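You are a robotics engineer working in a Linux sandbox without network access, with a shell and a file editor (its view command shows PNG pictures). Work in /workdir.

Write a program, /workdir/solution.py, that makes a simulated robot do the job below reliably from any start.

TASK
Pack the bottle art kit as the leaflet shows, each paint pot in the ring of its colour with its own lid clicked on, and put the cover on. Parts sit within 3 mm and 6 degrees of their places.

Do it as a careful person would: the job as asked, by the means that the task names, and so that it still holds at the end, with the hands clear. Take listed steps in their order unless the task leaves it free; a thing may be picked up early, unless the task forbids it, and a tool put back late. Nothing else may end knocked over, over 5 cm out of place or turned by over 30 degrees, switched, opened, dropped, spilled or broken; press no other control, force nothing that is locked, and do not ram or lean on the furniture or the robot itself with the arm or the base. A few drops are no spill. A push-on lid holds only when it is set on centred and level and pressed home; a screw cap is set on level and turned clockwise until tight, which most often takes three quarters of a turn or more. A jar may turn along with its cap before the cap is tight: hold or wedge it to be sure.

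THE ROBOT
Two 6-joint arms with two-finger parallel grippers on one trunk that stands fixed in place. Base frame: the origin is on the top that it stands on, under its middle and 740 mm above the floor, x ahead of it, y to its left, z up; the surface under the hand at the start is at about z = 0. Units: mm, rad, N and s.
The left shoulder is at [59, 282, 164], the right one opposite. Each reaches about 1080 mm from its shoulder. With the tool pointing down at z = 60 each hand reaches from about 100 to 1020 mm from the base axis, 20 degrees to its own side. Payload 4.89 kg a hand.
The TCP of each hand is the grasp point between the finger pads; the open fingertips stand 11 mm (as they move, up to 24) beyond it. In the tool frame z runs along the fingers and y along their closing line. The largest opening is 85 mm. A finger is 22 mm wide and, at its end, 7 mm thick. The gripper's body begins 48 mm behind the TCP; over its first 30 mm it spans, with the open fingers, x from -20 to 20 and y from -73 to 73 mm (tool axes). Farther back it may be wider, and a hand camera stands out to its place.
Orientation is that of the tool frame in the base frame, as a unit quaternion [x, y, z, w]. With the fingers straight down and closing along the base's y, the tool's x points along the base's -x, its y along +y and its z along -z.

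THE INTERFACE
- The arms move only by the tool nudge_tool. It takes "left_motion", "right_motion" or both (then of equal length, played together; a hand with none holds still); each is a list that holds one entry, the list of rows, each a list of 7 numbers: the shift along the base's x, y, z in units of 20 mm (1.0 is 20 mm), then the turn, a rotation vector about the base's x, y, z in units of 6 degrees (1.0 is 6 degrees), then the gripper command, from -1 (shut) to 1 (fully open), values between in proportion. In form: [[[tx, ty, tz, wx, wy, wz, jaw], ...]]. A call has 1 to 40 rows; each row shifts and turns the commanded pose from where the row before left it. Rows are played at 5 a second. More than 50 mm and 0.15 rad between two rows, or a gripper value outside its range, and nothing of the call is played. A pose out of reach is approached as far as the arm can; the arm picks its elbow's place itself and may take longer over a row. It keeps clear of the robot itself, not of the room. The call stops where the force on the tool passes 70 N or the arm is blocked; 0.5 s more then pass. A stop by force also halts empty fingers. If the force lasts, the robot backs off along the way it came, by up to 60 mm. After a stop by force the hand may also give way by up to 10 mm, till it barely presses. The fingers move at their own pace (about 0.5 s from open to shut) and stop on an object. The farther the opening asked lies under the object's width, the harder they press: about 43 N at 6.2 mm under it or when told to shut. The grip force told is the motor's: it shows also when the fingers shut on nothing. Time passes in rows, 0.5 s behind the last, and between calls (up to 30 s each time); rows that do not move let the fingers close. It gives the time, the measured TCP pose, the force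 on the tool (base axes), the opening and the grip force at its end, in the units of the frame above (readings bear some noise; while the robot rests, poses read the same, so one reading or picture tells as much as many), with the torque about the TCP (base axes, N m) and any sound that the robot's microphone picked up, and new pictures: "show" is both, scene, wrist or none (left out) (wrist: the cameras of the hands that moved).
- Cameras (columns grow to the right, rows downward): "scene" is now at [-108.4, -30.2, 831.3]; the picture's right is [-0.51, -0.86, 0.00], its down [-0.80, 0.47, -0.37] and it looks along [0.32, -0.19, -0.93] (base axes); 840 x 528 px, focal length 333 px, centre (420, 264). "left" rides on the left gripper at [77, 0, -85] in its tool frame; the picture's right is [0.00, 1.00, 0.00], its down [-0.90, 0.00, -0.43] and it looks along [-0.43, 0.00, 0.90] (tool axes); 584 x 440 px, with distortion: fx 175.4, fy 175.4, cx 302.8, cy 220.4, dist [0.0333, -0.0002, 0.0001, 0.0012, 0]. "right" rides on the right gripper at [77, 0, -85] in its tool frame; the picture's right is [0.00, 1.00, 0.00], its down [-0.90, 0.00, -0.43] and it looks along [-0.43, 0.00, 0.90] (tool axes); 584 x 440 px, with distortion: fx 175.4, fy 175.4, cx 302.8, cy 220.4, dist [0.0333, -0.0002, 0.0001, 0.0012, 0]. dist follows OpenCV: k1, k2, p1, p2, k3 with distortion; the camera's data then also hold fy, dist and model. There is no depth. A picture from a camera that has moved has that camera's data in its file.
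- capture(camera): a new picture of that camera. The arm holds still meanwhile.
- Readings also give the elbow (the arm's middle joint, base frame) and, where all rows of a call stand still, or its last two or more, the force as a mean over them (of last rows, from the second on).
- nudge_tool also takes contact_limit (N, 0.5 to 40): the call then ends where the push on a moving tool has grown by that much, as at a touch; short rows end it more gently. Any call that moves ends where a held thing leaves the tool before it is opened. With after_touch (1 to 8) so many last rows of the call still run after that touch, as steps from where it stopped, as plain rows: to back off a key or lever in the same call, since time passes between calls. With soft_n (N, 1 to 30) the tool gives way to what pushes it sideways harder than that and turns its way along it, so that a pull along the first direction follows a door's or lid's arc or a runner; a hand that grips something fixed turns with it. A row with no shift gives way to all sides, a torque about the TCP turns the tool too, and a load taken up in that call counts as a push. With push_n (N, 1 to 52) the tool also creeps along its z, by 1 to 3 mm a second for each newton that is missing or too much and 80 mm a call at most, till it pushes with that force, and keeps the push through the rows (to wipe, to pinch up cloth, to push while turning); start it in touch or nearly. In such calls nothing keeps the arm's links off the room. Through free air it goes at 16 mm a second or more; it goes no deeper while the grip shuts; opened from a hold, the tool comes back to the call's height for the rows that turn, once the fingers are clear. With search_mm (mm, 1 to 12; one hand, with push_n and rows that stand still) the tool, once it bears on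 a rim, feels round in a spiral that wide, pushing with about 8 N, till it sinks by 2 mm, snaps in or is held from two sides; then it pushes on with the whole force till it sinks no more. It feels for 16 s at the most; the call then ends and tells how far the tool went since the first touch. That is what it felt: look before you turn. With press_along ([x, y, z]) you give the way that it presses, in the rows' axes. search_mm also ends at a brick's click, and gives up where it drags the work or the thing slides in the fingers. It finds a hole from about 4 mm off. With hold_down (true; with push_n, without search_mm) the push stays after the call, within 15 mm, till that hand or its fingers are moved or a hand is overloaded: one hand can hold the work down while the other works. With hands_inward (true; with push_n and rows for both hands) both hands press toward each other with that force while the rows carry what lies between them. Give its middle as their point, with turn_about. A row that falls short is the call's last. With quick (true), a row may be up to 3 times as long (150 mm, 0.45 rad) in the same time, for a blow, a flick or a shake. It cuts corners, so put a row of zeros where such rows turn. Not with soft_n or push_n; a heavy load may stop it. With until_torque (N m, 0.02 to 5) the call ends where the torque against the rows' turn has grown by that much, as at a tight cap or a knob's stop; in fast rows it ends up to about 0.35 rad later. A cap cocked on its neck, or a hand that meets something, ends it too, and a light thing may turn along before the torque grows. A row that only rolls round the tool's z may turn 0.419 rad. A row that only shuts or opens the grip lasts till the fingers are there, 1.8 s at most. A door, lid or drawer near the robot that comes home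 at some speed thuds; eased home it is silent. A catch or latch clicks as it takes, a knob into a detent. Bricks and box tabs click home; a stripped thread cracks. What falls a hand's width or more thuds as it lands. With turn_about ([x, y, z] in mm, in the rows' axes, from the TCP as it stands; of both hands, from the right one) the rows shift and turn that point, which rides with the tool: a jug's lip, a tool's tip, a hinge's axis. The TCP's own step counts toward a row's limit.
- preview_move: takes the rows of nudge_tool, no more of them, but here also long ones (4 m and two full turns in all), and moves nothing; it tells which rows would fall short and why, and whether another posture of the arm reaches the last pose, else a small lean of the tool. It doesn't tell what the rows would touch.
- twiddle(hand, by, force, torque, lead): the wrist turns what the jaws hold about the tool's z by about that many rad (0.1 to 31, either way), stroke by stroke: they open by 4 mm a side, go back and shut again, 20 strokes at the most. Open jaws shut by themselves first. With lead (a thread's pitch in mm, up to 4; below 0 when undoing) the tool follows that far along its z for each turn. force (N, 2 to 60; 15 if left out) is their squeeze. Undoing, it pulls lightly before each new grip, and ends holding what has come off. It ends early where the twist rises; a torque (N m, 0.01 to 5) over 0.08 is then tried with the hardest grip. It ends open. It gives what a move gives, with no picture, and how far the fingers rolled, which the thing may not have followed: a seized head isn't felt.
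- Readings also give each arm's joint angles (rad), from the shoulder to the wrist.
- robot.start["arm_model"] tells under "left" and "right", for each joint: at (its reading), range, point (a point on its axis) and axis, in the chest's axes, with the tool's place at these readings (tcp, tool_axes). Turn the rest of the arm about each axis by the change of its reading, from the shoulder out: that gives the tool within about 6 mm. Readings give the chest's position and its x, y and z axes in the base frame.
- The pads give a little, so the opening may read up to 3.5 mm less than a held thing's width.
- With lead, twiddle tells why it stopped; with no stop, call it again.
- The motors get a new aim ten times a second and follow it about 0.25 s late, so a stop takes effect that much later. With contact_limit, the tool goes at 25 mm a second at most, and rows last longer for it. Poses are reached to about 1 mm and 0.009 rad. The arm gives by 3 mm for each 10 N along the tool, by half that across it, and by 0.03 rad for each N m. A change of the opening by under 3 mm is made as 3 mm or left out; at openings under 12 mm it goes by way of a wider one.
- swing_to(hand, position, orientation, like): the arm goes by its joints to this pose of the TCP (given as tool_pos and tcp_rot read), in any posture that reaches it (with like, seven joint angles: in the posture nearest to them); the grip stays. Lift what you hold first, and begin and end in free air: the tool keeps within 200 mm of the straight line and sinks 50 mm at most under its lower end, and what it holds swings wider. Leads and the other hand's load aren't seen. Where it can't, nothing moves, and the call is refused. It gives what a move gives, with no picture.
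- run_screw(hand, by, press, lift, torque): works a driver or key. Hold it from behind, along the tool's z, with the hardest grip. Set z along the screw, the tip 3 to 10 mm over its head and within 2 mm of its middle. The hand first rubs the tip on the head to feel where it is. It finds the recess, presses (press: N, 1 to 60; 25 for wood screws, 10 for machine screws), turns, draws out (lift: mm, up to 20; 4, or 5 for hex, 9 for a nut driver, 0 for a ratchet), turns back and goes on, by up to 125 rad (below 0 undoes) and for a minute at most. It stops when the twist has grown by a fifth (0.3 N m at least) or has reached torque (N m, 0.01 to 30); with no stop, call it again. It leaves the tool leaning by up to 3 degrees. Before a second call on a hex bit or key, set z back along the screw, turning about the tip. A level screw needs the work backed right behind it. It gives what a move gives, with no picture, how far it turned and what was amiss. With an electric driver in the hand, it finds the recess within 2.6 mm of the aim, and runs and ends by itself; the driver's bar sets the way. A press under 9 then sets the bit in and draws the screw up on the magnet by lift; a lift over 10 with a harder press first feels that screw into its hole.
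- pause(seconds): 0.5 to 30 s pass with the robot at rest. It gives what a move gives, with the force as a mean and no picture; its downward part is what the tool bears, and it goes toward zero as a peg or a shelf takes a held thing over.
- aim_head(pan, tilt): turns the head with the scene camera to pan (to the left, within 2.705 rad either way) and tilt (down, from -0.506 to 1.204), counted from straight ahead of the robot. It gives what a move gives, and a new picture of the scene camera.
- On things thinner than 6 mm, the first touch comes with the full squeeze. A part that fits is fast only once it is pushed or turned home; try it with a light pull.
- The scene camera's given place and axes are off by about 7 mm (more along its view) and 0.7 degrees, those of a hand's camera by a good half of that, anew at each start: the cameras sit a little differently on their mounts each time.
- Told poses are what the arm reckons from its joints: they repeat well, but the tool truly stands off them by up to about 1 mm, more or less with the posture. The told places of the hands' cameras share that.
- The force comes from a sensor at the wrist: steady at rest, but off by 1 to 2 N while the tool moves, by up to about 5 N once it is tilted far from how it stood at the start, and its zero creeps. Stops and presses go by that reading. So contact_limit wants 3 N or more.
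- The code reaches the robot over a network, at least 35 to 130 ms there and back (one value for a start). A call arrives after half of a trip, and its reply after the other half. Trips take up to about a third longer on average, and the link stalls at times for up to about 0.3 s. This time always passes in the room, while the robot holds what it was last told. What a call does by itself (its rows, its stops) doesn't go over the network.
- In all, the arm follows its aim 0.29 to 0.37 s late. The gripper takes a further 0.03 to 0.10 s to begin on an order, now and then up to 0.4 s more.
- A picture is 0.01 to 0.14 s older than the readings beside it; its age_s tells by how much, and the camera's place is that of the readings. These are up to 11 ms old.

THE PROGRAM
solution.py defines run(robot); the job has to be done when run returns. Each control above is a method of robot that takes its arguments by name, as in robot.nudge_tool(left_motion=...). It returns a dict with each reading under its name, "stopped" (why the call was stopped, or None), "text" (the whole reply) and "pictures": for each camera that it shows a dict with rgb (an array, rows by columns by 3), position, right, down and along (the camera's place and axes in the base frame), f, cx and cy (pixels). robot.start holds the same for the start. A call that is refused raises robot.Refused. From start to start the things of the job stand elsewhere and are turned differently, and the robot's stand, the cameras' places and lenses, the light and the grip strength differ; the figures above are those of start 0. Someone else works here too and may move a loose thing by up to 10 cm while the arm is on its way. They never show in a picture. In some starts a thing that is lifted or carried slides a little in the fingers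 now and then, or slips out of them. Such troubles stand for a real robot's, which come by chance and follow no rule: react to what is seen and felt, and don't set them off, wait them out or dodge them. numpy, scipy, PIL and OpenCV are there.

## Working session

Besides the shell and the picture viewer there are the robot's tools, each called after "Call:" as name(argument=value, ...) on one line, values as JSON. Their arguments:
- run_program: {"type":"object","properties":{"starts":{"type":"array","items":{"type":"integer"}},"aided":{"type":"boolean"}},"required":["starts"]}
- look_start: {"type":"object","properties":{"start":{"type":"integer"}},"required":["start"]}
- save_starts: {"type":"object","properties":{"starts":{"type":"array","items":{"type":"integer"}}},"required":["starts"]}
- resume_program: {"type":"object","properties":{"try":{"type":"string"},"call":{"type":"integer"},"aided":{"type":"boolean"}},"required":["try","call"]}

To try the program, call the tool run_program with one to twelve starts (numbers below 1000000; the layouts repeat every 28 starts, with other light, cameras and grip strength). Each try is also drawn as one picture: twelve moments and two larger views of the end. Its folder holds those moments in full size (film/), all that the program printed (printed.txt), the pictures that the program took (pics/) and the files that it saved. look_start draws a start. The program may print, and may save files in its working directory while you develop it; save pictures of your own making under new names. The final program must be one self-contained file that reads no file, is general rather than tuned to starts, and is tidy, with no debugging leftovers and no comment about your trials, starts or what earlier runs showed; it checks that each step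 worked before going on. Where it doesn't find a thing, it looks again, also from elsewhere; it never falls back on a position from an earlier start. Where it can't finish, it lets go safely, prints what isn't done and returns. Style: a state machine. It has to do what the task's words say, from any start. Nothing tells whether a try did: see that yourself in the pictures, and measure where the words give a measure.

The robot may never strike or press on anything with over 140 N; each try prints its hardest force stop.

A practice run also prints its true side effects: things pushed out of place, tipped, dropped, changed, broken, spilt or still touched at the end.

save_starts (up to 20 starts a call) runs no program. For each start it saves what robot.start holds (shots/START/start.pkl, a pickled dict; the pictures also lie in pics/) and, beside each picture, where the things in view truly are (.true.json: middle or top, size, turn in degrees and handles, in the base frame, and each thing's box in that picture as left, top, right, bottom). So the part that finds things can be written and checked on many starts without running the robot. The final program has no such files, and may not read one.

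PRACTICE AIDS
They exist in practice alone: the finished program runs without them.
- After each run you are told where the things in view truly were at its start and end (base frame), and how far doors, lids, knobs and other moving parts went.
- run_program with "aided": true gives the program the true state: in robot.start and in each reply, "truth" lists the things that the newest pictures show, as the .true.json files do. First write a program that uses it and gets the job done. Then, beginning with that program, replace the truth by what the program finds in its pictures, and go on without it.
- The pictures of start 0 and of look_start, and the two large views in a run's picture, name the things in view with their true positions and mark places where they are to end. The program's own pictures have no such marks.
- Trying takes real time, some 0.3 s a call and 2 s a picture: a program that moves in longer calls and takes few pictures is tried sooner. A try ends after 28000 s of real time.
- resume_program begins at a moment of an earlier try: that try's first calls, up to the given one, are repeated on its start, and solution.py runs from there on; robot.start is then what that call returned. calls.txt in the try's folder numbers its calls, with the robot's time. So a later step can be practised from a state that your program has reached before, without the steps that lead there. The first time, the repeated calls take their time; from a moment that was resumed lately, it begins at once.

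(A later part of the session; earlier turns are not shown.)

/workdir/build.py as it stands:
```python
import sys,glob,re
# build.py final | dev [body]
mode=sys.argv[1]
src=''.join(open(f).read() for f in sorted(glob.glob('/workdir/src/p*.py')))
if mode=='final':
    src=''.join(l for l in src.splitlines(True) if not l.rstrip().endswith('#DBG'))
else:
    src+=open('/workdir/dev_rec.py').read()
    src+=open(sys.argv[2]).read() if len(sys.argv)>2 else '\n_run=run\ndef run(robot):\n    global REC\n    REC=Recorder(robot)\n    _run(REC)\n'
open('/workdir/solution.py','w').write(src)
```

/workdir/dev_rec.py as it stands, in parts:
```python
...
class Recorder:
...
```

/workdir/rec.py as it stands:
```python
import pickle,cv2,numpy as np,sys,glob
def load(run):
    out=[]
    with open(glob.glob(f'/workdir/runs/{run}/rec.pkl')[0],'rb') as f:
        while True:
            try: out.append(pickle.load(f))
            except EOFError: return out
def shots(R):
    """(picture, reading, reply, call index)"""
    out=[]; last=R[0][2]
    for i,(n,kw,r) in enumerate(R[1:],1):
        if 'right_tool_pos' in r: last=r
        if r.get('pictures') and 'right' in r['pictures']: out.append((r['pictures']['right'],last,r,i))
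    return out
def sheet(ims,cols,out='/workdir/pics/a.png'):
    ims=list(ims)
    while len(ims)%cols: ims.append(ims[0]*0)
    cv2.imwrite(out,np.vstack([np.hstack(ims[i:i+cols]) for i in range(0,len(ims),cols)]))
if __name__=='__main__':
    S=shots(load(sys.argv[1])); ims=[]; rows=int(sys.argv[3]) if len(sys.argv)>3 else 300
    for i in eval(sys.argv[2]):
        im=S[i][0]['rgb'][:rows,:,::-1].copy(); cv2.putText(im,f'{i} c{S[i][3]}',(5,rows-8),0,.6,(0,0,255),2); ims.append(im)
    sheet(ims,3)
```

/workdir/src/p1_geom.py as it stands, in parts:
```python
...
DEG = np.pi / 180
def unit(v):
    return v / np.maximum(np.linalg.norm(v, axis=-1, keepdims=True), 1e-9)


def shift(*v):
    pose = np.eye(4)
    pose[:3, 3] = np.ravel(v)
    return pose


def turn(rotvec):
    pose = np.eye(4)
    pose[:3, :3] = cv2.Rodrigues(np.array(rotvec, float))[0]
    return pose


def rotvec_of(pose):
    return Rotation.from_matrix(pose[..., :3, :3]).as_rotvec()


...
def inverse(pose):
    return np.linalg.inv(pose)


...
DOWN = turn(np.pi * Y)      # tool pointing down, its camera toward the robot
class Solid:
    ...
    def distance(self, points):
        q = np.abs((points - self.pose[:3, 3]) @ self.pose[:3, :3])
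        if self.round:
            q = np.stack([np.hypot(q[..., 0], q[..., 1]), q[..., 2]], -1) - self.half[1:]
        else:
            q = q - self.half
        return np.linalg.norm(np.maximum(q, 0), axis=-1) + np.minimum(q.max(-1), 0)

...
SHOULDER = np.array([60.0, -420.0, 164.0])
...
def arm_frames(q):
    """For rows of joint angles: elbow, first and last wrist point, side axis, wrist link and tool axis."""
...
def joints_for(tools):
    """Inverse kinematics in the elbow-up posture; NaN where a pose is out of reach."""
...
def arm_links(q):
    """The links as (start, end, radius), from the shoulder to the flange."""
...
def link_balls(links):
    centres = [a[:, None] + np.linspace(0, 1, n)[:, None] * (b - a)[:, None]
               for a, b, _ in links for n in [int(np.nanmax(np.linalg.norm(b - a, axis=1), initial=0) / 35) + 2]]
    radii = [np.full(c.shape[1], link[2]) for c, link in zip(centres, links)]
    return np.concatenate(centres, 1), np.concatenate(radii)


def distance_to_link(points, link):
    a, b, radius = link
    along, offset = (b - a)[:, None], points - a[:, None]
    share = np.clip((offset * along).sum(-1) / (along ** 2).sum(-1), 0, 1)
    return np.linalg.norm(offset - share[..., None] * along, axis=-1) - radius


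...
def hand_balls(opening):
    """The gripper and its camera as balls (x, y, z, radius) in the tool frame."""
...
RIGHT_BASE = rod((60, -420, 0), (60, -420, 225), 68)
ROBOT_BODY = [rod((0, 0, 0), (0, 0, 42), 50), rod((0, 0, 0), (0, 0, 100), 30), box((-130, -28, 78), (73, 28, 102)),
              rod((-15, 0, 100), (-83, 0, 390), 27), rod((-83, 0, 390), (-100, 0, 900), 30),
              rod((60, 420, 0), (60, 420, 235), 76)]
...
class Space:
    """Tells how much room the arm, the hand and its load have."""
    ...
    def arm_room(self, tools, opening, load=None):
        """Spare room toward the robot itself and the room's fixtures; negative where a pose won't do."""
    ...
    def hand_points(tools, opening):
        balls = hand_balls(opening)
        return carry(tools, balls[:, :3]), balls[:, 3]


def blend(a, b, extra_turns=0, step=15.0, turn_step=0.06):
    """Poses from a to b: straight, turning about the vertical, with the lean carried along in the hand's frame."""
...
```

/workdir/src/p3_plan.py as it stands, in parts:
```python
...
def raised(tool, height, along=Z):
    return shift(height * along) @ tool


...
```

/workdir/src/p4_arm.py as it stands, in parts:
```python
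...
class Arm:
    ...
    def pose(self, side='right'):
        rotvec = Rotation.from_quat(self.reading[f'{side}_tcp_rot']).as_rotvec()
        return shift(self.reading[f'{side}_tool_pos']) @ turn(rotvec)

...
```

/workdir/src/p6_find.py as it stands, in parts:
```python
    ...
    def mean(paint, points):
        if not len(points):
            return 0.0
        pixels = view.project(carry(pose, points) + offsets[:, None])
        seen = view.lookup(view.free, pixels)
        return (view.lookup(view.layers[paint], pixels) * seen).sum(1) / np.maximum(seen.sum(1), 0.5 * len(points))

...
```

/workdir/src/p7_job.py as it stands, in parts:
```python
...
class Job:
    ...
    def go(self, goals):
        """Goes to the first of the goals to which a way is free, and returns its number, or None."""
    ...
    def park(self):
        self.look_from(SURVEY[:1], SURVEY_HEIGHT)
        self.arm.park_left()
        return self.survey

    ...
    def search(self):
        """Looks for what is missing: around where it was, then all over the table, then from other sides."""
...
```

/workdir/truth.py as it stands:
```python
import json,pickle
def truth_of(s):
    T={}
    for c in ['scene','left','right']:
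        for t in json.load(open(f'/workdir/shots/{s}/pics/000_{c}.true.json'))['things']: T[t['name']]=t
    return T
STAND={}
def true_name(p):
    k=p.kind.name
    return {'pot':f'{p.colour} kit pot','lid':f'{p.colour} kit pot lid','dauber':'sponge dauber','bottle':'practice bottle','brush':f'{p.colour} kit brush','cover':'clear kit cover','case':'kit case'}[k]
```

Call:
resume_program(try="016_start6", call=162, aided=true)

```text
start 6: the program ran to its end; ended at 360 s after 5 calls; force stops 0; side effects: none; picture: runs/017_start6/film.png
truly, at the start (base frame, mm): kit case middle [127.0, -168.0, 24.0], turned -2.0 degrees; blue kit pot middle [234.0, 203.0, 24.0], turned -49.0 degrees; yellow kit pot middle [187.0, 144.0, 24.0], turned -173.0 degrees; green kit pot middle [331.0, 35.0, 24.0], turned 154.0 degrees; red kit pot middle [176.0, 219.0, 24.0], turned 43.0 degrees; white kit pot middle [170.0, 324.0, 24.0], turned -66.0 degrees; black kit pot middle [328.0, 101.0, 24.0], turned 36.0 degrees; practice bottle middle [341.0, -46.0, 19.0], turned 66.0 degrees; sponge dauber middle [440.0, -167.0, 29.0], turned -150.0 degrees; orange kit brush middle [204.0, -344.0, 24.0], turned -91.0 degrees; purple kit brush middle [254.0, -346.0, 24.0], turned -91.0 degrees; clear kit cover middle [370.0, -369.0, 45.0], turned -83.0 degrees; blue kit pot lid middle [442.0, 218.0, 14.0], turned 179.0 degrees; yellow kit pot lid middle [499.0, 231.0, 14.0], turned -100.0 degrees; green kit pot lid middle [448.0, 292.0, 14.0], turned -58.0 degrees; red kit pot lid middle [356.0, 186.0, 14.0], turned 118.0 degrees
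truly, at the end (base frame, mm): kit case middle [127.0, -167.0, 24.0], turned -2.0 degrees; green kit pot middle [128.0, -116.0, 31.0], turned -101.0 degrees; red kit pot middle [176.0, 219.0, 24.0], turned 43.0 degrees; white kit pot middle [170.0, 324.0, 24.0], turned -66.0 degrees; black kit pot middle [126.0, -162.0, 31.0], turned -128.0 degrees; practice bottle middle [341.0, -46.0, 19.0], turned 66.0 degrees; sponge dauber middle [440.0, -167.0, 29.0], turned -150.0 degrees; clear kit cover middle [370.0, -369.0, 45.0], turned -83.0 degrees; blue kit pot lid middle [33.0, -114.0, 38.0], turned -107.0 degrees; yellow kit pot lid middle [80.0, -114.0, 41.0], turned -26.0 degrees; green kit pot lid middle [127.0, -116.0, 44.0], turned -140.0 degrees; red kit pot lid middle [357.0, 186.0, 14.0], turned 118.0 degrees; white kit pot lid middle [400.0, 87.0, 14.0], turned -15.0 degrees; black kit pot lid middle [458.0, 96.0, 14.0], turned 53.0 degrees; painted t-shirt middle [290.0, 506.0, 32.0], its own corners (two of the hem, then the upper outer ends) [[211.0, 502.0, 1.0], [283.0, 510.0, 1.0], [339.0, 408.0, 1.0], [235.0, 583.0, 1.0]], the middle of its top edge [374.0, 484.0, 5.0], 21% lying open; kit project board middle [326.0, -78.0, 14.0], turned -91.0 degrees
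{'stopped': None, 'text': "right hand would fall short: row 10, 11, 12 (row 10: the arm would meet the robot's body; short by 3.0 mm and 0.0 rad; no clear posture reaches the last pose from here; it does with the tool turned by [0.0, 0.262, 0.0] rad about the base axes)", 'right hand would fall short': "row 10, 11, 12 (row 10: the arm would meet the robot's body; short by 3.0 mm and 0.0 rad; no clear posture reaches the last pose from here; it does with the tool turned by [0.0, 0.262, 0.0] rad about the base axes)", 'pictures': {}}
{'stopped': None, 'text': "right hand would fall short: row 10, 11, 12 (row 10: the arm would meet the robot's body; short by 3.0 mm and 0.0 rad; no clear posture reaches the last pose from here; it does with the tool turned by [0.0, 0.262, 0.0] rad about the base axes)", 'right hand would fall short': "row 10, 11, 12 (row 10: the arm would meet the robot's body; short by 3.0 mm and 0.0 rad; no clear posture reaches the last pose from here; it does with the tool turned by [0.0, 0.262, 0.0] rad about the base axes)", 'pictures': {}}
{'stopped': None, 'text': "right hand would fall short: row 10, 11, 12 (row 10: the arm would meet the robot's body; short by 3.0 mm and 0.0 rad; no clear posture reaches the last pose from here; it does with the tool turned by [0.0, 0.262, 0.0] rad about the base axes)", 'right hand would fall short': "row 10, 11, 12 (row 10: the arm would meet the robot's body; short by 3.0 mm and 0.0 rad; no clear posture reaches the last pose from here; it does with the tool turned by [0.0, 0.262, 0.0] rad about the base axes)", 'pictures': {}}
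{'stopped': None, 'text': 'right hand would fall short: row 8, 9, 10, 11, 12, 13, 14, 15, 16, 17, 18, 19, 20, 21, 22, 23, 24, 25, 26, 27, 28, 29, 30 (row 8: the arm would meet the other arm; short by 5.0 mm and 0.0 rad; no clear posture reaches the last pose from here)', 'right hand would fall short': 'row 8, 9, 10, 11, 12, 13, 14, 15, 16, 17, 18, 19, 20, 21, 22, 23, 24, 25, 26, 27, 28, 29, 30 (row 8: the arm would meet the other arm; short by 5.0 mm and 0.0 rad; no clear posture reaches the last pose from here)', 'pictures': {}}
{'stopped': None, 'text': 'every row is in reach', 'every row is in reach': '', 'pictures': {}}
```

```bash
cd /workdir && cat > body.py <<'E'
def run(robot):
    global REC
    import re,time
    REC=robot=Recorder(robot)
    job=Job(robot); job.park(); arm=job.arm
    job.go([shift(380,-100,200)@DOWN])
    rng=np.random.default_rng(int(abs(robot.start['right_tool_pos'][0])*10))
    space=Space(ROBOT_BODY,[]); home=arm.pose(); out=[]; t0=time.time()
    boxes=[((130,-520,15),(330,-280,170)),((130,-520,15),(330,-280,170)),((-40,-260,15),(220,200,190)),((-40,-260,15),(220,200,190)),((-40,150,15),(400,450,190)),((200,-650,15),(520,-250,200))]
    while time.time()-t0<800:
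        lo,hi=boxes[rng.integers(len(boxes))]
        lean=rng.choice([0,0,10,20,30,45,60])*DEG; az=rng.uniform(0,2*np.pi)
        T=shift(rng.uniform(lo,hi))@turn(lean*np.array([np.cos(az),np.sin(az),0]))@turn(rng.uniform(-np.pi,np.pi)*Z)@DOWN
        d=unit(rng.normal(size=3)*(1,1,.7))
        line=np.array([shift(d*k*4)@T for k in range(-13,14)])
        if line[:,2,3].min()<5: continue
        room=space.arm_room(line,46)
        if room.min()<-500: continue
        if room[0]<room[-1]: line,room=line[::-1],room[::-1]
        if room[0]<8 or room.min()>45: continue
        for extra in (0,1,-1):
            top=raised(line[0],max(200-line[0][2,3],0)*rng.random())
            hop=blend(home,top,extra,15,.06)
            if space.arm_room(np.concatenate([hop,blend(top,line[0])]),46).min()>5 and np.abs(np.diff(joints_for(hop),axis=0)).max()<.4: break
        else: continue
        hop=hop[np.linspace(0,len(hop)-1,12).round().astype(int)]
        tools=np.concatenate([hop,line])
        rows=np.column_stack([np.diff(tools[:,:3,3],axis=0)/20,rotvec_of(tools[1:]@inverse(tools[:-1]))/(6*DEG),np.full(len(tools)-1,.1)]).tolist()
        try: r=robot._r.preview_move(right_motion=[rows])
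        except robot.Refused as e: print(e); continue
        out.append((tools,r['text']))
        if len(out)%20==0: _pk.dump(out,open('prev.pkl','wb'))
    print(len(out))
E
python3 build.py dev body.py
```

```text
(no output)
```

Call:
run_program(starts=[9,16,12], aided=true)

```text
start 9: the program ran to its end; ended at 490 s after 3593 calls; force stops 0; side effects: none; picture: runs/018_start9/film.png
truly, at the start (base frame, mm): kit case middle [262.0, -78.0, 26.0], turned -90.0 degrees; blue kit pot middle [265.0, 300.0, 24.0], turned -75.0 degrees; yellow kit pot middle [168.0, 177.0, 24.0], turned 33.0 degrees; green kit pot middle [306.0, 208.0, 24.0], turned -60.0 degrees; red kit pot middle [203.0, 127.0, 24.0], turned 81.0 degrees; white kit pot middle [215.0, 325.0, 24.0], turned -160.0 degrees; black kit pot middle [323.0, 302.0, 24.0], turned 124.0 degrees; practice bottle middle [441.0, -47.0, 19.0], turned 60.0 degrees; sponge dauber middle [452.0, -161.0, 29.0], turned -39.0 degrees; orange kit brush middle [222.0, -348.0, 24.0], turned -90.0 degrees; purple kit brush middle [272.0, -348.0, 24.0], turned -90.0 degrees; clear kit cover middle [480.0, -473.0, 42.0], turned -158.0 degrees; blue kit pot lid middle [481.0, 219.0, 14.0], turned 136.0 degrees; yellow kit pot lid middle [386.0, 221.0, 14.0], turned -170.0 degrees; green kit pot lid middle [373.0, 86.0, 14.0], turned -76.0 degrees; red kit pot lid middle [423.0, 323.0, 14.0], turned 124.0 degrees
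truly, at the end (base frame, mm): kit case middle [262.0, -78.0, 26.0], turned -90.0 degrees; blue kit pot middle [265.0, 300.0, 24.0], turned -75.0 degrees; yellow kit pot middle [168.0, 177.0, 24.0], turned 33.0 degrees; green kit pot middle [306.0, 208.0, 24.0], turned -60.0 degrees; red kit pot middle [203.0, 127.0, 24.0], turned 81.0 degrees; white kit pot middle [215.0, 325.0, 24.0], turned -160.0 degrees; black kit pot middle [323.0, 302.0, 24.0], turned 124.0 degrees; practice bottle middle [441.0, -47.0, 19.0], turned 60.0 degrees; sponge dauber middle [452.0, -161.0, 29.0], turned -39.0 degrees; orange kit brush middle [222.0, -348.0, 24.0], turned -90.0 degrees; purple kit brush middle [272.0, -348.0, 24.0], turned -90.0 degrees; clear kit cover middle [480.0, -473.0, 42.0], turned -158.0 degrees; blue kit pot lid middle [481.0, 219.0, 14.0], turned 136.0 degrees; yellow kit pot lid middle [386.0, 221.0, 14.0], turned -170.0 degrees; green kit pot lid middle [373.0, 86.0, 14.0], turned -76.0 degrees; red kit pot lid middle [423.0, 323.0, 14.0], turned 124.0 degrees
3589

start 16: the program ran to its end; ended at 466 s after 3745 calls; force stops 0; side effects: none; picture: runs/018_start16/film.png
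truly, at the start (base frame, mm): kit case middle [262.0, -78.0, 26.0], turned -90.0 degrees; blue kit pot middle [305.0, 120.0, 24.0], turned -80.0 degrees; yellow kit pot middle [187.0, 280.0, 24.0], turned -55.0 degrees; green kit pot middle [311.0, 245.0, 24.0], turned 19.0 degrees; red kit pot middle [107.0, 92.0, 15.0], turned -153.0 degrees; white kit pot middle [127.0, 196.0, 15.0], turned 159.0 degrees; black kit pot middle [241.0, 172.0, 24.0], turned -58.0 degrees; practice bottle middle [457.0, -26.0, 19.0], turned -11.0 degrees; sponge dauber middle [415.0, -184.0, 29.0], turned -35.0 degrees; orange kit brush middle [222.0, -348.0, 24.0], turned -90.0 degrees; purple kit brush middle [272.0, -348.0, 24.0], turned -90.0 degrees; clear kit cover middle [417.0, -358.0, 45.0], turned -90.0 degrees; blue kit pot lid middle [372.0, 265.0, 14.0], turned -8.0 degrees; yellow kit pot lid middle [471.0, 83.0, 14.0], turned 150.0 degrees; green kit pot lid middle [388.0, -1.0, 14.0], turned -99.0 degrees; red kit pot lid middle [416.0, 172.0, 14.0], turned 132.0 degrees
truly, at the end (base frame, mm): kit case middle [262.0, -78.0, 26.0], turned -90.0 degrees; blue kit pot middle [305.0, 120.0, 24.0], turned -80.0 degrees; yellow kit pot middle [187.0, 280.0, 24.0], turned -55.0 degrees; green kit pot middle [311.0, 245.0, 24.0], turned 19.0 degrees; red kit pot middle [107.0, 92.0, 15.0], turned -153.0 degrees; white kit pot middle [127.0, 196.0, 15.0], turned 159.0 degrees; black kit pot middle [241.0, 172.0, 24.0], turned -58.0 degrees; practice bottle middle [457.0, -26.0, 19.0], turned -11.0 degrees; sponge dauber middle [415.0, -184.0, 29.0], turned -35.0 degrees; orange kit brush middle [222.0, -348.0, 24.0], turned -90.0 degrees; purple kit brush middle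 [272.0, -348.0, 24.0], turned -90.0 degrees; clear kit cover middle [417.0, -358.0, 45.0], turned -90.0 degrees; blue kit pot lid middle [372.0, 265.0, 14.0], turned -8.0 degrees; yellow kit pot lid middle [471.0, 83.0, 14.0], turned 150.0 degrees; green kit pot lid middle [388.0, -1.0, 14.0], turned -99.0 degrees; red kit pot lid middle [416.0, 172.0, 14.0], turned 132.0 degrees
3741

start 12: the program ran to its end; ended at 409 s after 3970 calls; force stops 0; side effects: none; picture: runs/018_start12/film.png
truly, at the start (base frame, mm): kit case middle [262.0, -178.0, 26.0], turned -90.0 degrees; blue kit pot middle [228.0, 48.0, 24.0], turned -160.0 degrees; yellow kit pot middle [202.0, 0.0, 24.0], turned -96.0 degrees; green kit pot middle [225.0, 154.0, 24.0], turned -168.0 degrees; red kit pot middle [130.0, -6.0, 15.0], turned 116.0 degrees; white kit pot middle [89.0, 123.0, 15.0], turned 102.0 degrees; black kit pot middle [327.0, 205.0, 24.0], turned -114.0 degrees; practice bottle middle [407.0, -117.0, 19.0], turned -164.0 degrees; sponge dauber middle [409.0, -198.0, 29.0], turned -130.0 degrees; orange kit brush middle [222.0, -448.0, 24.0], turned -90.0 degrees; purple kit brush middle [272.0, -448.0, 24.0], turned -90.0 degrees; clear kit cover middle [417.0, -458.0, 45.0], turned -90.0 degrees; blue kit pot lid middle [516.0, 117.0, 11.0], turned -130.0 degrees; yellow kit pot lid middle [475.0, 49.0, 14.0], turned 160.0 degrees; green kit pot lid middle [357.0, 12.0, 14.0], turned -90.0 degrees; red kit pot lid middle [409.0, 31.0, 14.0], turned 127.0 degrees
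truly, at the end (base frame, mm): kit case middle [262.0, -178.0, 26.0], turned -90.0 degrees; blue kit pot middle [228.0, 48.0, 24.0], turned -160.0 degrees; yellow kit pot middle [202.0, 0.0, 24.0], turned -96.0 degrees; green kit pot middle [225.0, 154.0, 24.0], turned -168.0 degrees; red kit pot middle [130.0, -6.0, 15.0], turned 116.0 degrees; white kit pot middle [89.0, 123.0, 15.0], turned 102.0 degrees; black kit pot middle [327.0, 205.0, 24.0], turned -114.0 degrees; practice bottle middle [407.0, -117.0, 19.0], turned -164.0 degrees; sponge dauber middle [409.0, -198.0, 29.0], turned -130.0 degrees; orange kit brush middle [222.0, -448.0, 24.0], turned -90.0 degrees; purple kit brush middle [272.0, -448.0, 24.0], turned -90.0 degrees; clear kit cover middle [417.0, -458.0, 45.0], turned -90.0 degrees; blue kit pot lid middle [516.0, 117.0, 11.0], turned -130.0 degrees; yellow kit pot lid middle [475.0, 49.0, 14.0], turned 160.0 degrees; green kit pot lid middle [357.0, 12.0, 14.0], turned -90.0 degrees; red kit pot lid middle [409.0, 31.0, 14.0], turned 127.0 degrees
3966
```

```bash
cd /workdir && cat > t_prev.py <<'E'
from devlib import *
import re
from collections import Counter
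def samples():
    ok=[];bad=[];why=[];prev=[]
    for f in glob.glob('/workdir/runs/018_*/prev.pkl'):
        for tools,text in pickle.load(open(f,'rb')):
            m=re.search(r'\(row (\d+): ([^;]*);',text)
            if not m: ok+=list(tools[12::3]); continue
            k=int(m.group(1))
            if k>=13:
                ok+=list(tools[12:k][::-1][1::3]); bad.append(tools[k]); prev.append(tools[k-1]); why.append(m.group(2))
    return np.array(ok),np.array(bad),np.array(prev),np.array(why)
def pairs(tools):
    q=joints_for(tools); links=arm_links(q); hand,hr=Space.hand_points(tools,46); b=hand_balls(46)
    groups={f'L{i}':link_balls([links[i]]) for i in range(1,7)}
    cam=b[:,0]>50; fing=(b[:,2]>-62)&~cam
    groups.update(cam=(hand[:,cam],hr[cam]),fing=(hand[:,fing],hr[fing]),body=(hand[:,~cam&~fing],hr[~cam&~fing]))
    out={}
    for g,(P,r) in groups.items():
        for i,s in enumerate(ROBOT_BODY[:6]+[RIGHT_BASE]):
            if i==6 and g in('L1','L2'): continue
            out[g,['foot','post','plate','mast1','mast2','lbase','rbase'][i]]=(s.distance(P)-r).min(1)
        out[g,'larm']=np.min([(s.distance(P)-r).min(1) for s in ROBOT_BODY[6:]],0)
        for i in range(4):
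            if g[0]!='L' or (int(g[1])>=4 and i<2): out[g,f'L{i}']=(distance_to_link(P,links[i])-r).min(1)
    return out
if __name__=='__main__':
    ok,bad,prev,why=samples(); print(len(ok),Counter(why))
    pickle.dump((ok,bad,prev,why),open('prevdata.pkl','wb'))
    po={}
    for c in range(0,len(ok),5000):
        for k,v in pairs(ok[c:c+5000]).items(): po.setdefault(k,[]).append(v)
    po={k:np.concatenate(v) for k,v in po.items()}; pb=pairs(bad); keys=list(pb); B=np.array([pb[k] for k in keys])
    for j,k in enumerate(keys):
        sel=B.argmin(0)==j
        if sel.sum()>5: print(k,'n',sel.sum(),Counter(w[19:30] for w in why[sel]).most_common(2),'bad pct',np.percentile(B[j,sel],[5,25,50,75,95,100]).round(),'ok min',np.percentile(po[k],[0,.1]).round())
E
python3 t_prev.py
```

```text
84879 Counter({np.str_("the arm would meet the robot's body"): 3695, np.str_('the arm would meet the other arm'): 403})
('L2', 'mast1') n 27 [("the robot's", 27)] bad pct [-14.  -4.  26.  31.  33.  37.] ok min [-6.  5.]
('L2', 'mast2') n 358 [("the robot's", 356), ('the other a', 2)] bad pct [-20. -14.  -5.   9.  23.  34.] ok min [-17.  -6.]
('L3', 'rbase') n 6 [("the robot's", 6)] bad pct [18. 20. 21. 22. 27. 28.] ok min [13. 20.]
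('L4', 'mast1') n 14 [("the robot's", 14)] bad pct [-6. -5. -3. -3. -2. -0.] ok min [-5.  5.]
('L4', 'rbase') n 164 [("the robot's", 164)] bad pct [13. 16. 19. 23. 30. 35.] ok min [12. 19.]
('L5', 'mast1') n 272 [("the robot's", 272)] bad pct [-11.  -5.  -2.   2.   5.  13.] ok min [-21.  -1.]
('L5', 'mast2') n 48 [("the robot's", 48)] bad pct [-13. -10.  -6.  -3.   2.   8.] ok min [-11.   3.]
('L5', 'lbase') n 8 [("the robot's", 5), ('the other a', 3)] bad pct [-21. -14.   4.   8.  20.  24.] ok min [-25.   3.]
('L5', 'L1') n 39 [("the robot's", 39)] bad pct [26. 28. 31. 32. 34. 34.] ok min [21. 29.]
('L6', 'mast1') n 68 [("the robot's", 68)] bad pct [-14.  -8.  -5.  -1.   4.   7.] ok min [-20.   3.]
('L6', 'lbase') n 62 [('the other a', 39), ("the robot's", 23)] bad pct [-26. -17.  -7.   4.  22.  26.] ok min [-24.  -4.]
('L6', 'larm') n 25 [('the other a', 25)] bad pct [-9. -7.  1. 17. 18. 23.] ok min [-4. 20.]
('cam', 'plate') n 11 [("the robot's", 11)] bad pct [-28. -20. -17.  -5.   4.   6.] ok min [-32.  -5.]
('cam', 'mast1') n 114 [("the robot's", 114)] bad pct [-18. -14. -10.  -7.  -3.   7.] ok min [-16.  -5.]
('cam', 'lbase') n 92 [('the other a', 82), ("the robot's", 10)] bad pct [-22. -13.  -8.  -3.  12.  20.] ok min [-29.  -4.]
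('cam', 'rbase') n 38 [("the robot's", 38)] bad pct [-5.  5. 16. 21. 30. 33.] ok min [-3. 18.]
('cam', 'larm') n 9 [('the other a', 9)] bad pct [-17.  -9.  -1.  14.  15.  15.] ok min [-17.  20.]
('cam', 'L0') n 411 [("the robot's", 411)] bad pct [-1.  6.  8. 11. 18. 27.] ok min [-4. 11.]
('cam', 'L3') n 7 [("the robot's", 7)] bad pct [22. 25. 28. 30. 34. 35.] ok min [-9. 16.]
('fing', 'foot') n 42 [("the robot's", 42)] bad pct [-10.  -0.   5.  10.  17.  18.] ok min [-19.   6.]
('fing', 'post') n 14 [("the robot's", 14)] bad pct [-13. -10.  -2.   2.   4.   5.] ok min [-7.  6.]
('fing', 'plate') n 184 [("the robot's", 184)] bad pct [-18. -11.  -7.   0.   7.  12.] ok min [-20. -11.]
('fing', 'mast1') n 142 [("the robot's", 142)] bad pct [-11.  -2.   5.  10.  15.  18.] ok min [-19.   3.]
('fing', 'lbase') n 103 [('the other a', 85), ("the robot's", 18)] bad pct [-14.  -5.   5.  12.  25.  37.] ok min [-19.   6.]
('fing', 'rbase') n 186 [("the robot's", 186)] bad pct [ 5. 13. 20. 26. 37. 46.] ok min [-3. 19.]
('fing', 'L0') n 727 [("the robot's", 727)] bad pct [ 7. 18. 26. 32. 37. 42.] ok min [ 3. 17.]
('body', 'plate') n 53 [("the robot's", 53)] bad pct [-25. -18. -12.  -3.   4.  18.] ok min [-23.  -6.]
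('body', 'mast1') n 155 [("the robot's", 155)] bad pct [-9. -2.  3.  9. 14. 18.] ok min [-12.   4.]
('body', 'lbase') n 206 [('the other a', 139), ("the robot's", 67)] bad pct [-7.  2.  7. 12. 27. 34.] ok min [-14.   6.]
('body', 'rbase') n 9 [("the robot's", 9)] bad pct [ 6. 15. 19. 21. 26. 26.] ok min [ 9. 38.]
('body', 'larm') n 14 [('the other a', 14)] bad pct [ 6.  8. 11. 23. 27. 32.] ok min [10. 30.]
('body', 'L0') n 431 [("the robot's", 431)] bad pct [15. 22. 26. 31. 38. 42.] ok min [12. 26.]
('body', 'L3') n 27 [("the robot's", 27)] bad pct [29. 30. 31. 32. 37. 43.] ok min [20. 26.]
```

```bash
cd /workdir && cat > t_fitself.py <<'E'
from devlib import *
import sys
ok,bad,prev,why=pickle.load(open('prevdata.pkl','rb'))
mid=bad.copy(); mid[:,:3,3]=(bad[:,:3,3]+prev[:,:3,3])/2
def frames(tools):
    q=joints_for(tools); elbow,first,last,side,link,axis=arm_frames(q); n=len(q)
    def F(o,y,z):
        f=np.zeros((n,3,4)); y=np.broadcast_to(y,(n,3)); z=np.broadcast_to(z,(n,3)); f[:,:,0]=np.cross(y,z); f[:,:,1]=y; f[:,:,2]=z; f[:,:,3]=o; return f
    return np.stack([F(np.zeros(3),Y,Z),F(SHOULDER,side,Z),F(SHOULDER,side,unit(elbow-SHOULDER)),F(elbow,side,unit(first-7*side-elbow)),F(first,side,link),F(last,axis,link),tools[:,:3]],1)
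C={ # frame,a,b,r
'foot':(0,(0,0,0),(0,0,10),50),'post':(0,(0,0,0),(0,0,90),30),'plate':(0,(-100,0,90),(50,0,90),25),'mast1':(0,(-15,0,100),(-83,0,390),27),'mast2':(0,(-83,0,390),(-100,0,900),30),
'lbase':(0,(60,420,60),(60,420,180),76),'lsh':(0,(60,420,164),(210,420,164),62),'lup':(0,(198,420,164),(198,420,589),54),'rbase':(0,(60,-420,60),(60,-420,180),85),
'L0':(1,(0,38,0),(0,158,0),80),'L1':(2,(0,138,0),(0,138,400),70),'L2':(3,(0,27,0),(0,147,0),62),'L3':(3,(0,7,10),(0,7,390),50),
'L4':(4,(0,-20,0),(0,120,0),44),'L5':(4,(0,127,-10),(0,127,110),44),'L6':(5,(0,-20,0),(0,90,0),44),
'body':(6,(0,0,-130),(0,0,-80),42),'fing':(6,(0,-35,-40),(0,35,-40),30),'tips':(6,(0,-30,0),(0,30,0),20),'cam':(6,(50,0,-115),(85,0,-97),23)}
names=list(C); fr=np.array([C[k][0] for k in names]); P=np.array([np.r_[C[k][1],C[k][2],C[k][3]] for k in names],float); ix=names.index
static=['foot','post','plate','mast1','mast2','lbase','lsh','lup']; hand=['body','fing','tips','cam']; wrist=['L4','L5','L6']
PR=[(m,s) for m in ['L1','L2','L3']+wrist+hand for s in static]+[(m,'rbase') for m in ['L3']+wrist+hand]+[(m,s) for m in wrist+hand for s in('L0','L1')]+[(m,'L3') for m in hand]
I=np.array([ix(a) for a,b in PR]); J=np.array([ix(b) for a,b in PR])
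def dist(F,P,grad=False):
    Fk=F[:,fr]; A=np.einsum('nkij,kj->nki',Fk[...,:3],P[:,:3])+Fk[...,3]; B=np.einsum('nkij,kj->nki',Fk[...,:3],P[:,3:6])+Fk[...,3]
    u,v,w=(B-A)[:,I],(B-A)[:,J],A[:,I]-A[:,J]
    uu,uv,vv,uw,vw=((x*y).sum(-1) for x,y in((u,u),(u,v),(v,v),(u,w),(v,w)))
    s=np.clip((uv*vw-vv*uw)/np.maximum(uu*vv-uv**2,1e-6),0,1); t=np.clip((uv*s+vw)/vv,0,1); s=np.clip((uv*t-uw)/uu,0,1)
    e=w+s[...,None]*u-t[...,None]*v; L=np.linalg.norm(e,axis=-1); d=L-P[I,6]-P[J,6]
    k=d.argmin(1); n=np.arange(len(k))
    if not grad: return d[n,k],k
    e=e[n,k]/L[n,k,None]; s=s[n,k,None]; t=t[n,k,None]; G=np.zeros((len(k),)+P.shape)
    ei=np.einsum('nij,ni->nj',Fk[n,I[k],:,:3],e); ej=np.einsum('nij,ni->nj',Fk[n,J[k],:,:3],e)
    G[n,I[k]]=np.hstack([ei*(1-s),ei*s,-np.ones_like(s)]); G[n,J[k]]=np.hstack([-ej*(1-t),-ej*t,-np.ones_like(s)])
    return d[n,k],G
Fm,Fo=frames(mid),frames(ok); rng=np.random.default_rng(0); P0=P.copy(); m=np.zeros_like(P); v=m.copy(); N=3000
for it in range(N):
    if it%300==0: do=np.concatenate([dist(Fo[c:c+4000],P)[0] for c in range(0,len(Fo),4000)]); near=np.flatnonzero(do<12)
    d,G=dist(Fm[rng.integers(len(Fm),size=300)],P,True); g=(np.clip(d/3,-1,1)[:,None,None]*G).mean(0)
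    d,G=dist(Fo[rng.choice(near,200)],P,True); g+=(np.clip(d/3,-1,0)[:,None,None]*G).mean(0)*.5
    g+=(P-P0)*2e-5
    m=.9*m+.1*g; v=.99*v+.01*g*g; P-=1.0*(1-it/N)*m/(np.sqrt(v)+2e-3)
d,k=dist(Fm,P); print(np.percentile(d,[1,5,25,50,75,95,99]),np.percentile(do,[0,.1,1]))
for nm,p in zip(names,P): print(nm,p.round())
for j,pr in enumerate(PR):
    if (k==j).sum()>15: print(pr,(k==j).sum(),np.percentile(d[k==j],[5,50,95]).round(),end='; ')
pickle.dump((names,P),open('selffit.pkl','wb'))
E
time python3 t_fitself.py
```

```text
[-11.99  -5.55  -1.75   0.11   1.74   4.96   9.78] [-21.19  -5.71   1.05]
foot [-6.  2.  1. -1. -1. 26. 55.]
post [-0. -0. -0. -1.  0. 83. 35.]
plate [-100.    0.   90.   34.   -3.   93.    4.]
mast1 [ -2.   1. 103. -73.   0. 399.  21.]
mast2 [ -84.   -7.  419. -100.   -9.  900.   24.]
lbase [ 63. 413.  48.  41. 427. 178.  90.]
lsh [ 59. 424. 166. 188. 448. 159.  -6.]
lup [171. 457. 167. 188. 434. 590. -14.]
rbase [  72. -415.   42.   52. -421.  188.   90.]
L0 [-31.  52.   9.   4. 134.  -1.  85.]
L1 [ -3. 139.   1.   8. 145. 382.  83.]
L2 [  6.  17.   7.  -2. 127.  23.  71.]
L3 [  1. -14.  12.  -3.  21. 416.  50.]
L4 [  0. -19.   5.  -9. 124. -14.  41.]
L5 [ 12. 137. -33.   1. 137. 108.  23.]
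L6 [  2. -32.  -3.   1.  90.   0.  36.]
body [   1.    1. -132.  -10.   -1. -100.   42.]
fing [  0. -59. -49.   0.  58. -49.  16.]
tips [ -0. -45.  -2.   0.  45.  -2.  10.]
cam [  49.    2. -111.   80.   -1.  -99.   14.]
('L1', 'mast1') 50 [-5.  1.  2.]; ('L1', 'mast2') 86 [-3.  0.  2.]; ('L2', 'mast2') 85 [-4.  1. 12.]; ('L4', 'mast1') 69 [-3.  0.  4.]; ('L5', 'mast1') 249 [-3. -0.  3.]; ('L6', 'mast1') 68 [-3.  0.  3.]; ('L6', 'lbase') 31 [-3. -0.  3.]; ('body', 'mast1') 113 [-8.  0.  4.]; ('body', 'lbase') 47 [-6. -0. 19.]; ('fing', 'foot') 21 [-6.  0.  7.]; ('fing', 'post') 39 [-3.  0.  3.]; ('fing', 'mast1') 171 [-5. -0.  5.]; ('fing', 'lbase') 201 [-7. -0.  8.]; ('tips', 'foot') 118 [-8.  0.  7.]; ('tips', 'post') 48 [-4.  0.  4.]; ('tips', 'mast1') 92 [-12.   1.   4.]; ('tips', 'lbase') 91 [-8.  1. 11.]; ('cam', 'mast1') 107 [-5.  0.  3.]; ('cam', 'lbase') 87 [-6.  0.  9.]; ('L3', 'rbase') 154 [-3.  0.  4.]; ('fing', 'rbase') 32 [-8.  0.  6.]; ('tips', 'rbase') 229 [-13.   0.   8.]; ('cam', 'rbase') 17 [-3.  2.  6.]; ('L5', 'L1') 96 [-2.  0.  2.]; ('body', 'L0') 112 [-6.  0.  4.]; ('fing', 'L0') 824 [-4.  0.  4.]; ('tips', 'L0') 384 [-6. -0.  4.]; ('cam', 'L0') 355 [-5.  0.  4.]; ('body', 'L3') 27 [-0.  3.  9.]; 
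real	0m31.750s
user	0m28.981s
sys	0m2.968s
```

```bash
cd /workdir && cat > t_fitself2.py <<'E'
from devlib import *
src=open('t_fitself.py').read()
exec(src[:src.index('C={')])
C={'foot':(0,(-3,0,0),(-1,0,26),55),'post':(0,(0,0,0),(0,0,83),35),'mast1':(0,(-2,0,103),(-73,0,399),21),'mast2':(0,(-84,0,419),(-100,0,900),24),
'lbase':(0,(60,420,48),(60,420,178),90),'rbase':(0,(60,-420,42),(60,-420,188),90),'L0o':(1,(0,52,0),(0,134,0),85),'L1o':(2,(0,138,0),(0,138,425),62),'L3o':(3,(0,7,0),(0,7,392),50),
'mast1b':(0,(-2,0,103),(-73,0,399),45),'mast2b':(0,(-84,0,419),(-100,0,900),45),
'L1':(2,(0,138,0),(0,138,425),54),'L2':(3,(0,0,0),(0,150,0),62),'L3':(3,(0,7,0),(0,7,392),43),
'L4':(4,(0,-15,0),(0,127,0),44),'L5':(4,(0,127,-15),(0,127,100),44),'L6':(5,(0,-15,0),(0,100,0),44),
'body':(6,(0,0,-130),(0,0,-100),42),'fing':(6,(0,-59,-49),(0,59,-49),16),'tips':(6,(0,-45,-2),(0,45,-2),10),'cam':(6,(50,0,-111),(80,0,-99),14)}
names=list(C); fr=np.array([C[k][0] for k in names]); P=np.array([np.r_[C[k][1],C[k][2],C[k][3]] for k in names],float); ix=names.index
hand=['body','fing','tips','cam']; wrist=['L4','L5','L6']
PR=[(m,s) for m in ['L1','L2'] for s in('mast1b','mast2b')]+[(m,s) for m in ['L3']+wrist+hand for s in('foot','post','mast1','mast2','lbase','rbase')]+[(m,s) for m in wrist+hand for s in('L0o','L1o')]+[(m,'L3o') for m in hand]
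I=np.array([ix(a) for a,b in PR]); J=np.array([ix(b) for a,b in PR])
free=np.ones_like(P)
for k in ('L1','L2','L3','L4','L5','L6'): free[ix(k)]=0
for k in ('L1o','L3o'): free[ix(k),:6]=0
for k in ('foot','post','mast1','mast2','mast1b','mast2b','body','cam'): free[ix(k),[1,4]]=0
exec(src[src.index('def dist'):].replace('P-=1.0*','P-=free*'))
E
time python3 t_fitself2.py
```

```text
[-12.44  -6.49  -2.08   0.1    2.17   6.04  13.22] [-26.21  -6.04   0.59]
foot [-7.  0.  1. -1.  0. 27. 53.]
post [-0.  0.  0. -0.  0. 82. 33.]
mast1 [ -2.   0. 103. -79.   0. 401.  19.]
mast2 [ -85.    0.  418. -101.    0.  900.   19.]
lbase [ 63. 414.  43.  39. 429. 176.  91.]
rbase [  73. -414.   36.   56. -420.  194.   86.]
L0o [-29.  66.   4.   3. 134.  -1.  84.]
L1o [  0. 138.   0.   0. 138. 425.  62.]
L3o [  0.   7.   0.   0.   7. 392.  69.]
mast1b [ 15.   0. 107. -37.   0. 353.  20.]
mast2b [ -97.    0.  408. -100.    0.  900.   18.]
L1 [  0. 138.   0.   0. 138. 425.  54.]
L2 [  0.   0.   0.   0. 150.   0.  62.]
L3 [  0.   7.   0.   0.   7. 392.  43.]
L4 [  0. -15.   0.   0. 127.   0.  44.]
L5 [  0. 127. -15.   0. 127. 100.  44.]
L6 [  0. -15.   0.   0. 100.   0.  44.]
body [   3.    0. -138.   -7.    0. -103.   48.]
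fing [  0. -59. -48.   1.  59. -49.  18.]
tips [ -0. -45.  -2.   0.  45.  -3.  12.]
cam [  50.    0. -112.   80.    0.  -99.   16.]
('L2', 'mast1b') 100 [-12.  -0.   8.]; ('L2', 'mast2b') 98 [-4.  0.  4.]; ('L3', 'rbase') 66 [2. 4. 8.]; ('L4', 'rbase') 182 [-4. -1.  3.]; ('L5', 'mast1') 328 [-6.  0.  7.]; ('L6', 'mast1') 67 [-9. -2.  4.]; ('L6', 'lbase') 44 [-9. -3. 39.]; ('body', 'mast1') 117 [-11.   0.   5.]; ('body', 'lbase') 50 [-7. -0. 24.]; ('fing', 'foot') 22 [-6.  0.  7.]; ('fing', 'post') 36 [-3.  0.  3.]; ('fing', 'mast1') 166 [-5. -0.  4.]; ('fing', 'lbase') 207 [-8. -0.  9.]; ('fing', 'rbase') 40 [-11.  -1.   6.]; ('tips', 'foot') 114 [-9.  0.  7.]; ('tips', 'post') 55 [-4.  0.  4.]; ('tips', 'mast1') 99 [-10.   1.   5.]; ('tips', 'lbase') 96 [-8.  1. 10.]; ('tips', 'rbase') 226 [-13.  -0.   9.]; ('cam', 'mast1') 103 [-4.  1.  4.]; ('cam', 'lbase') 91 [-6.  0. 20.]; ('cam', 'rbase') 17 [-7.  0.  5.]; ('L5', 'L0o') 18 [ 2.  4. 12.]; ('body', 'L0o') 121 [-6. -0.  4.]; ('fing', 'L0o') 828 [-4.  0.  4.]; ('tips', 'L0o') 381 [-6. -0.  4.]; ('cam', 'L0o') 356 [-4. -0.  4.]; ('body', 'L3o') 35 [ 0.  3. 34.]; 
real	0m22.092s
user	0m19.977s
sys	0m2.312s
```

```bash
cd /workdir && python3 - <<'E'
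s=open('t_fitself2.py').read()
s=s.replace("for s in('mast1b','mast2b')]","for s in('mast1','mast2')]").replace("for k in ('L1o','L3o'): free[ix(k),:6]=0","for k in ('L1o','L3o'): free[ix(k),:6]=0\nfree[ix('L0o'),[0,2,3,5]]=0\nfor k in ('L1','L2'): free[ix(k),6]=1\nfor k in ('lbase','rbase','foot','post'): free[ix(k),[0,1,3,4]]=0")
s=s.replace("'foot':(0,(-3,0,0),(-1,0,26),55)","'foot':(0,(0,0,0),(0,0,26),53)")
open('t_fitself2.py','w').write(s)
E
python3 t_fitself2.py
```

```text
[-12.56  -6.95  -2.25   0.19   2.35  10.93  25.99] [-27.67  -6.81   0.2 ]
foot [ 0.  0. -0.  0.  0. 26. 53.]
post [ 0.  0. -0.  0.  0. 83. 33.]
mast1 [ -1.   0. 103. -74.   0. 387.  19.]
mast2 [-95.   0. 408. -98.   0. 900.  18.]
lbase [ 60. 420.  47.  60. 420. 167.  82.]
rbase [  60. -420.   39.   60. -420.  190.   87.]
L0o [  0. 134.   0.   0. 134.   0.  87.]
L1o [  0. 138.   0.   0. 138. 425.  62.]
L3o [  0.   7.   0.   0.   7. 392.  70.]
mast1b [ -2.   0. 103. -73.   0. 399.  45.]
mast2b [ -84.    0.  419. -100.    0.  900.   45.]
L1 [  0. 138.   0.   0. 138. 425.  62.]
L2 [  0.   0.   0.   0. 150.   0.  62.]
L3 [  0.   7.   0.   0.   7. 392.  43.]
L4 [  0. -15.   0.   0. 127.   0.  44.]
L5 [  0. 127. -15.   0. 127. 100.  44.]
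L6 [  0. -15.   0.   0. 100.   0.  44.]
body [   5.    0. -149.   -7.    0. -103.   48.]
fing [  1. -59. -50.   0.  59. -50.  18.]
tips [  0. -45.  -2.   0.  45.  -2.  12.]
cam [  50.    0. -112.   80.    0. -101.   16.]
('L2', 'mast1') 87 [-9. -0. 30.]; ('L2', 'mast2') 86 [-4. -0.  5.]; ('L4', 'rbase') 248 [-3.  0.  5.]; ('L5', 'mast1') 326 [-7.  1.  7.]; ('L6', 'mast1') 66 [-8. -2.  4.]; ('L6', 'lbase') 46 [-16.  -1.  18.]; ('body', 'mast1') 121 [-12.  -0.   5.]; ('body', 'lbase') 67 [-11.   0.  27.]; ('fing', 'foot') 21 [-5.  0.  7.]; ('fing', 'post') 37 [-3. -0.  3.]; ('fing', 'mast1') 165 [-4. -0.  4.]; ('fing', 'lbase') 211 [-10.   1.  20.]; ('fing', 'rbase') 52 [-14.  -2.   6.]; ('tips', 'foot') 115 [-10.   0.   6.]; ('tips', 'post') 55 [-4.  0.  4.]; ('tips', 'mast1') 97 [-10.   1.   5.]; ('tips', 'lbase') 87 [-10.  -1.  22.]; ('tips', 'rbase') 200 [-11.  -0.  17.]; ('cam', 'mast1') 104 [-4.  1.  4.]; ('cam', 'lbase') 92 [-8.  1. 27.]; ('cam', 'rbase') 19 [-7. -1.  7.]; ('body', 'L0o') 118 [-6. -1.  4.]; ('fing', 'L0o') 843 [-4.  0.  4.]; ('tips', 'L0o') 376 [-6. -0.  4.]; ('cam', 'L0o') 360 [-4. -0.  4.]; ('body', 'L3o') 44 [-0.  4. 44.]; 
```

```bash
cd /workdir && cat > t_fitself3.py <<'E'
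from devlib import *
src=open('t_fitself.py').read()
exec(src[:src.index('C={')])
C={'foot':(0,(0,0,0),(0,0,26),53),'post':(0,(0,0,0),(0,0,83),35),'mast1':(0,(-2,0,103),(-73,0,399),21),'mast2':(0,(-84,0,419),(-100,0,900),24),
'lbase':(0,(60,420,48),(60,420,178),85),'lsh':(0,(60,420,164),(-74,420,164),85),'lup':(0,(-78,420,164),(-78,420,589),70),'rbase':(0,(60,-420,42),(60,-420,188),90),
'L0':(1,(0,60,0),(0,134,0),85),'L1':(2,(0,138,0),(0,138,385),83),'L2':(3,(0,17,0),(0,130,0),68),'L3':(3,(0,7,10),(0,7,400),50),
'L4':(4,(0,-19,0),(0,124,0),41),'L5':(4,(0,137,-30),(0,137,108),23),'L6':(5,(0,-30,0),(0,90,0),36),
'body':(6,(0,0,-132),(0,0,-100),42),'fing':(6,(0,-59,-49),(0,59,-49),16),'tips':(6,(0,-45,-2),(0,45,-2),10),'cam':(6,(50,0,-111),(80,0,-99),14)}
names=list(C); fr=np.array([C[k][0] for k in names]); P=np.array([np.r_[C[k][1],C[k][2],C[k][3]] for k in names],float); ix=names.index
hand=['body','fing','tips','cam']; wrist=['L4','L5','L6']
PR=[(m,s) for m in ['L1','L2','L3']+wrist+hand for s in('foot','post','mast1','mast2','lbase','lsh','lup')]+[(m,'rbase') for m in ['L3']+wrist+hand]+[(m,s) for m in wrist+hand for s in('L0','L1')]+[(m,'L3') for m in hand]
I=np.array([ix(a) for a,b in PR]); J=np.array([ix(b) for a,b in PR])
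free=np.ones_like(P)
for k in ('L0','L1','L2','L3','L4','L5','L6'): free[ix(k),[0,3]]=0
for k in ('foot','post','mast1','mast2','body','cam'): free[ix(k),[1,4]]=0
for k in ('foot','post'): free[ix(k),[0,3]]=0
exec(src[src.index('def dist'):].replace('P-=1.0*','P-=free*').replace('N=3000','N=5000'))
E
python3 t_fitself3.py
```

```text
[-11.53  -5.45  -1.62   0.18   1.8    4.82   8.25] [-22.96  -5.35   1.16]
foot [ 0.  0.  0.  0.  0. 26. 52.]
post [ 0.  0. -0.  0.  0. 81. 32.]
mast1 [ -2.   0. 103. -75.   0. 409.  18.]
mast2 [ -86.    0.  419. -100.    0.  900.   16.]
lbase [ 64. 412.  42.  43. 427. 175.  87.]
lsh [ 53. 446. 160. -82. 414. 187.  75.]
lup [-84. 428. 164. -81. 426. 589.  54.]
rbase [  73. -415.   35.   50. -421.  190.   86.]
L0 [  0.  56.  13.   0. 134.  -2.  69.]
L1 [  0. 135.  -6.   0. 152. 384.  82.]
L2 [  0.  18.  -6.   0. 124.   7.  64.]
L3 [  0. -14.  12.   0.  18. 414.  49.]
L4 [  0. -17.  11.   0. 116.  -9.  49.]
L5 [  0. 143. -37.   0. 145. 104.  21.]
L6 [  0. -31.   1.   0.  90.  -0.  37.]
body [   0.    0. -129.   -9.    0. -101.   47.]
fing [  1. -60. -47.   0.  59. -47.  19.]
tips [ -0. -46.   0.   0.  46.  -1.  12.]
cam [  49.    0. -110.   80.    0.  -98.   17.]
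('L1', 'mast1') 154 [-4.  0.  4.]; ('L2', 'mast1') 56 [-9.  0.  6.]; ('L4', 'mast1') 76 [-3.  0.  7.]; ('L5', 'mast1') 252 [-3. -0.  3.]; ('L6', 'mast1') 64 [-2.  0.  3.]; ('L6', 'lbase') 31 [-4. -1.  3.]; ('body', 'mast1') 120 [-8.  0.  5.]; ('body', 'lbase') 44 [-6.  0.  4.]; ('fing', 'foot') 22 [-6.  0.  8.]; ('fing', 'post') 40 [-3.  0.  4.]; ('fing', 'mast1') 161 [-4.  0.  5.]; ('fing', 'lbase') 190 [-7. -0.  7.]; ('fing', 'lsh') 16 [-4. -2.  4.]; ('tips', 'foot') 118 [-10.   0.   6.]; ('tips', 'post') 59 [-4. -0.  4.]; ('tips', 'mast1') 93 [-11.   1.   4.]; ('tips', 'lbase') 91 [-8.  1. 10.]; ('cam', 'mast1') 106 [-5. -0.  3.]; ('cam', 'lbase') 85 [-6.  0.  5.]; ('L3', 'rbase') 135 [-3.  0.  4.]; ('fing', 'rbase') 26 [-6. -1.  6.]; ('tips', 'rbase') 219 [-13.   1.   8.]; ('L4', 'L1') 123 [-3.  0.  3.]; ('body', 'L1') 114 [-5. -0.  4.]; ('fing', 'L0') 26 [-6. -0.  6.]; ('fing', 'L1') 808 [-4.  0.  4.]; ('tips', 'L0') 18 [-5. -0.  6.]; ('tips', 'L1') 379 [-5.  0.  4.]; ('cam', 'L0') 17 [-5. -1.  5.]; ('cam', 'L1') 344 [-4.  0.  4.]; ('body', 'L3') 28 [-1.  3.  9.]; 
```

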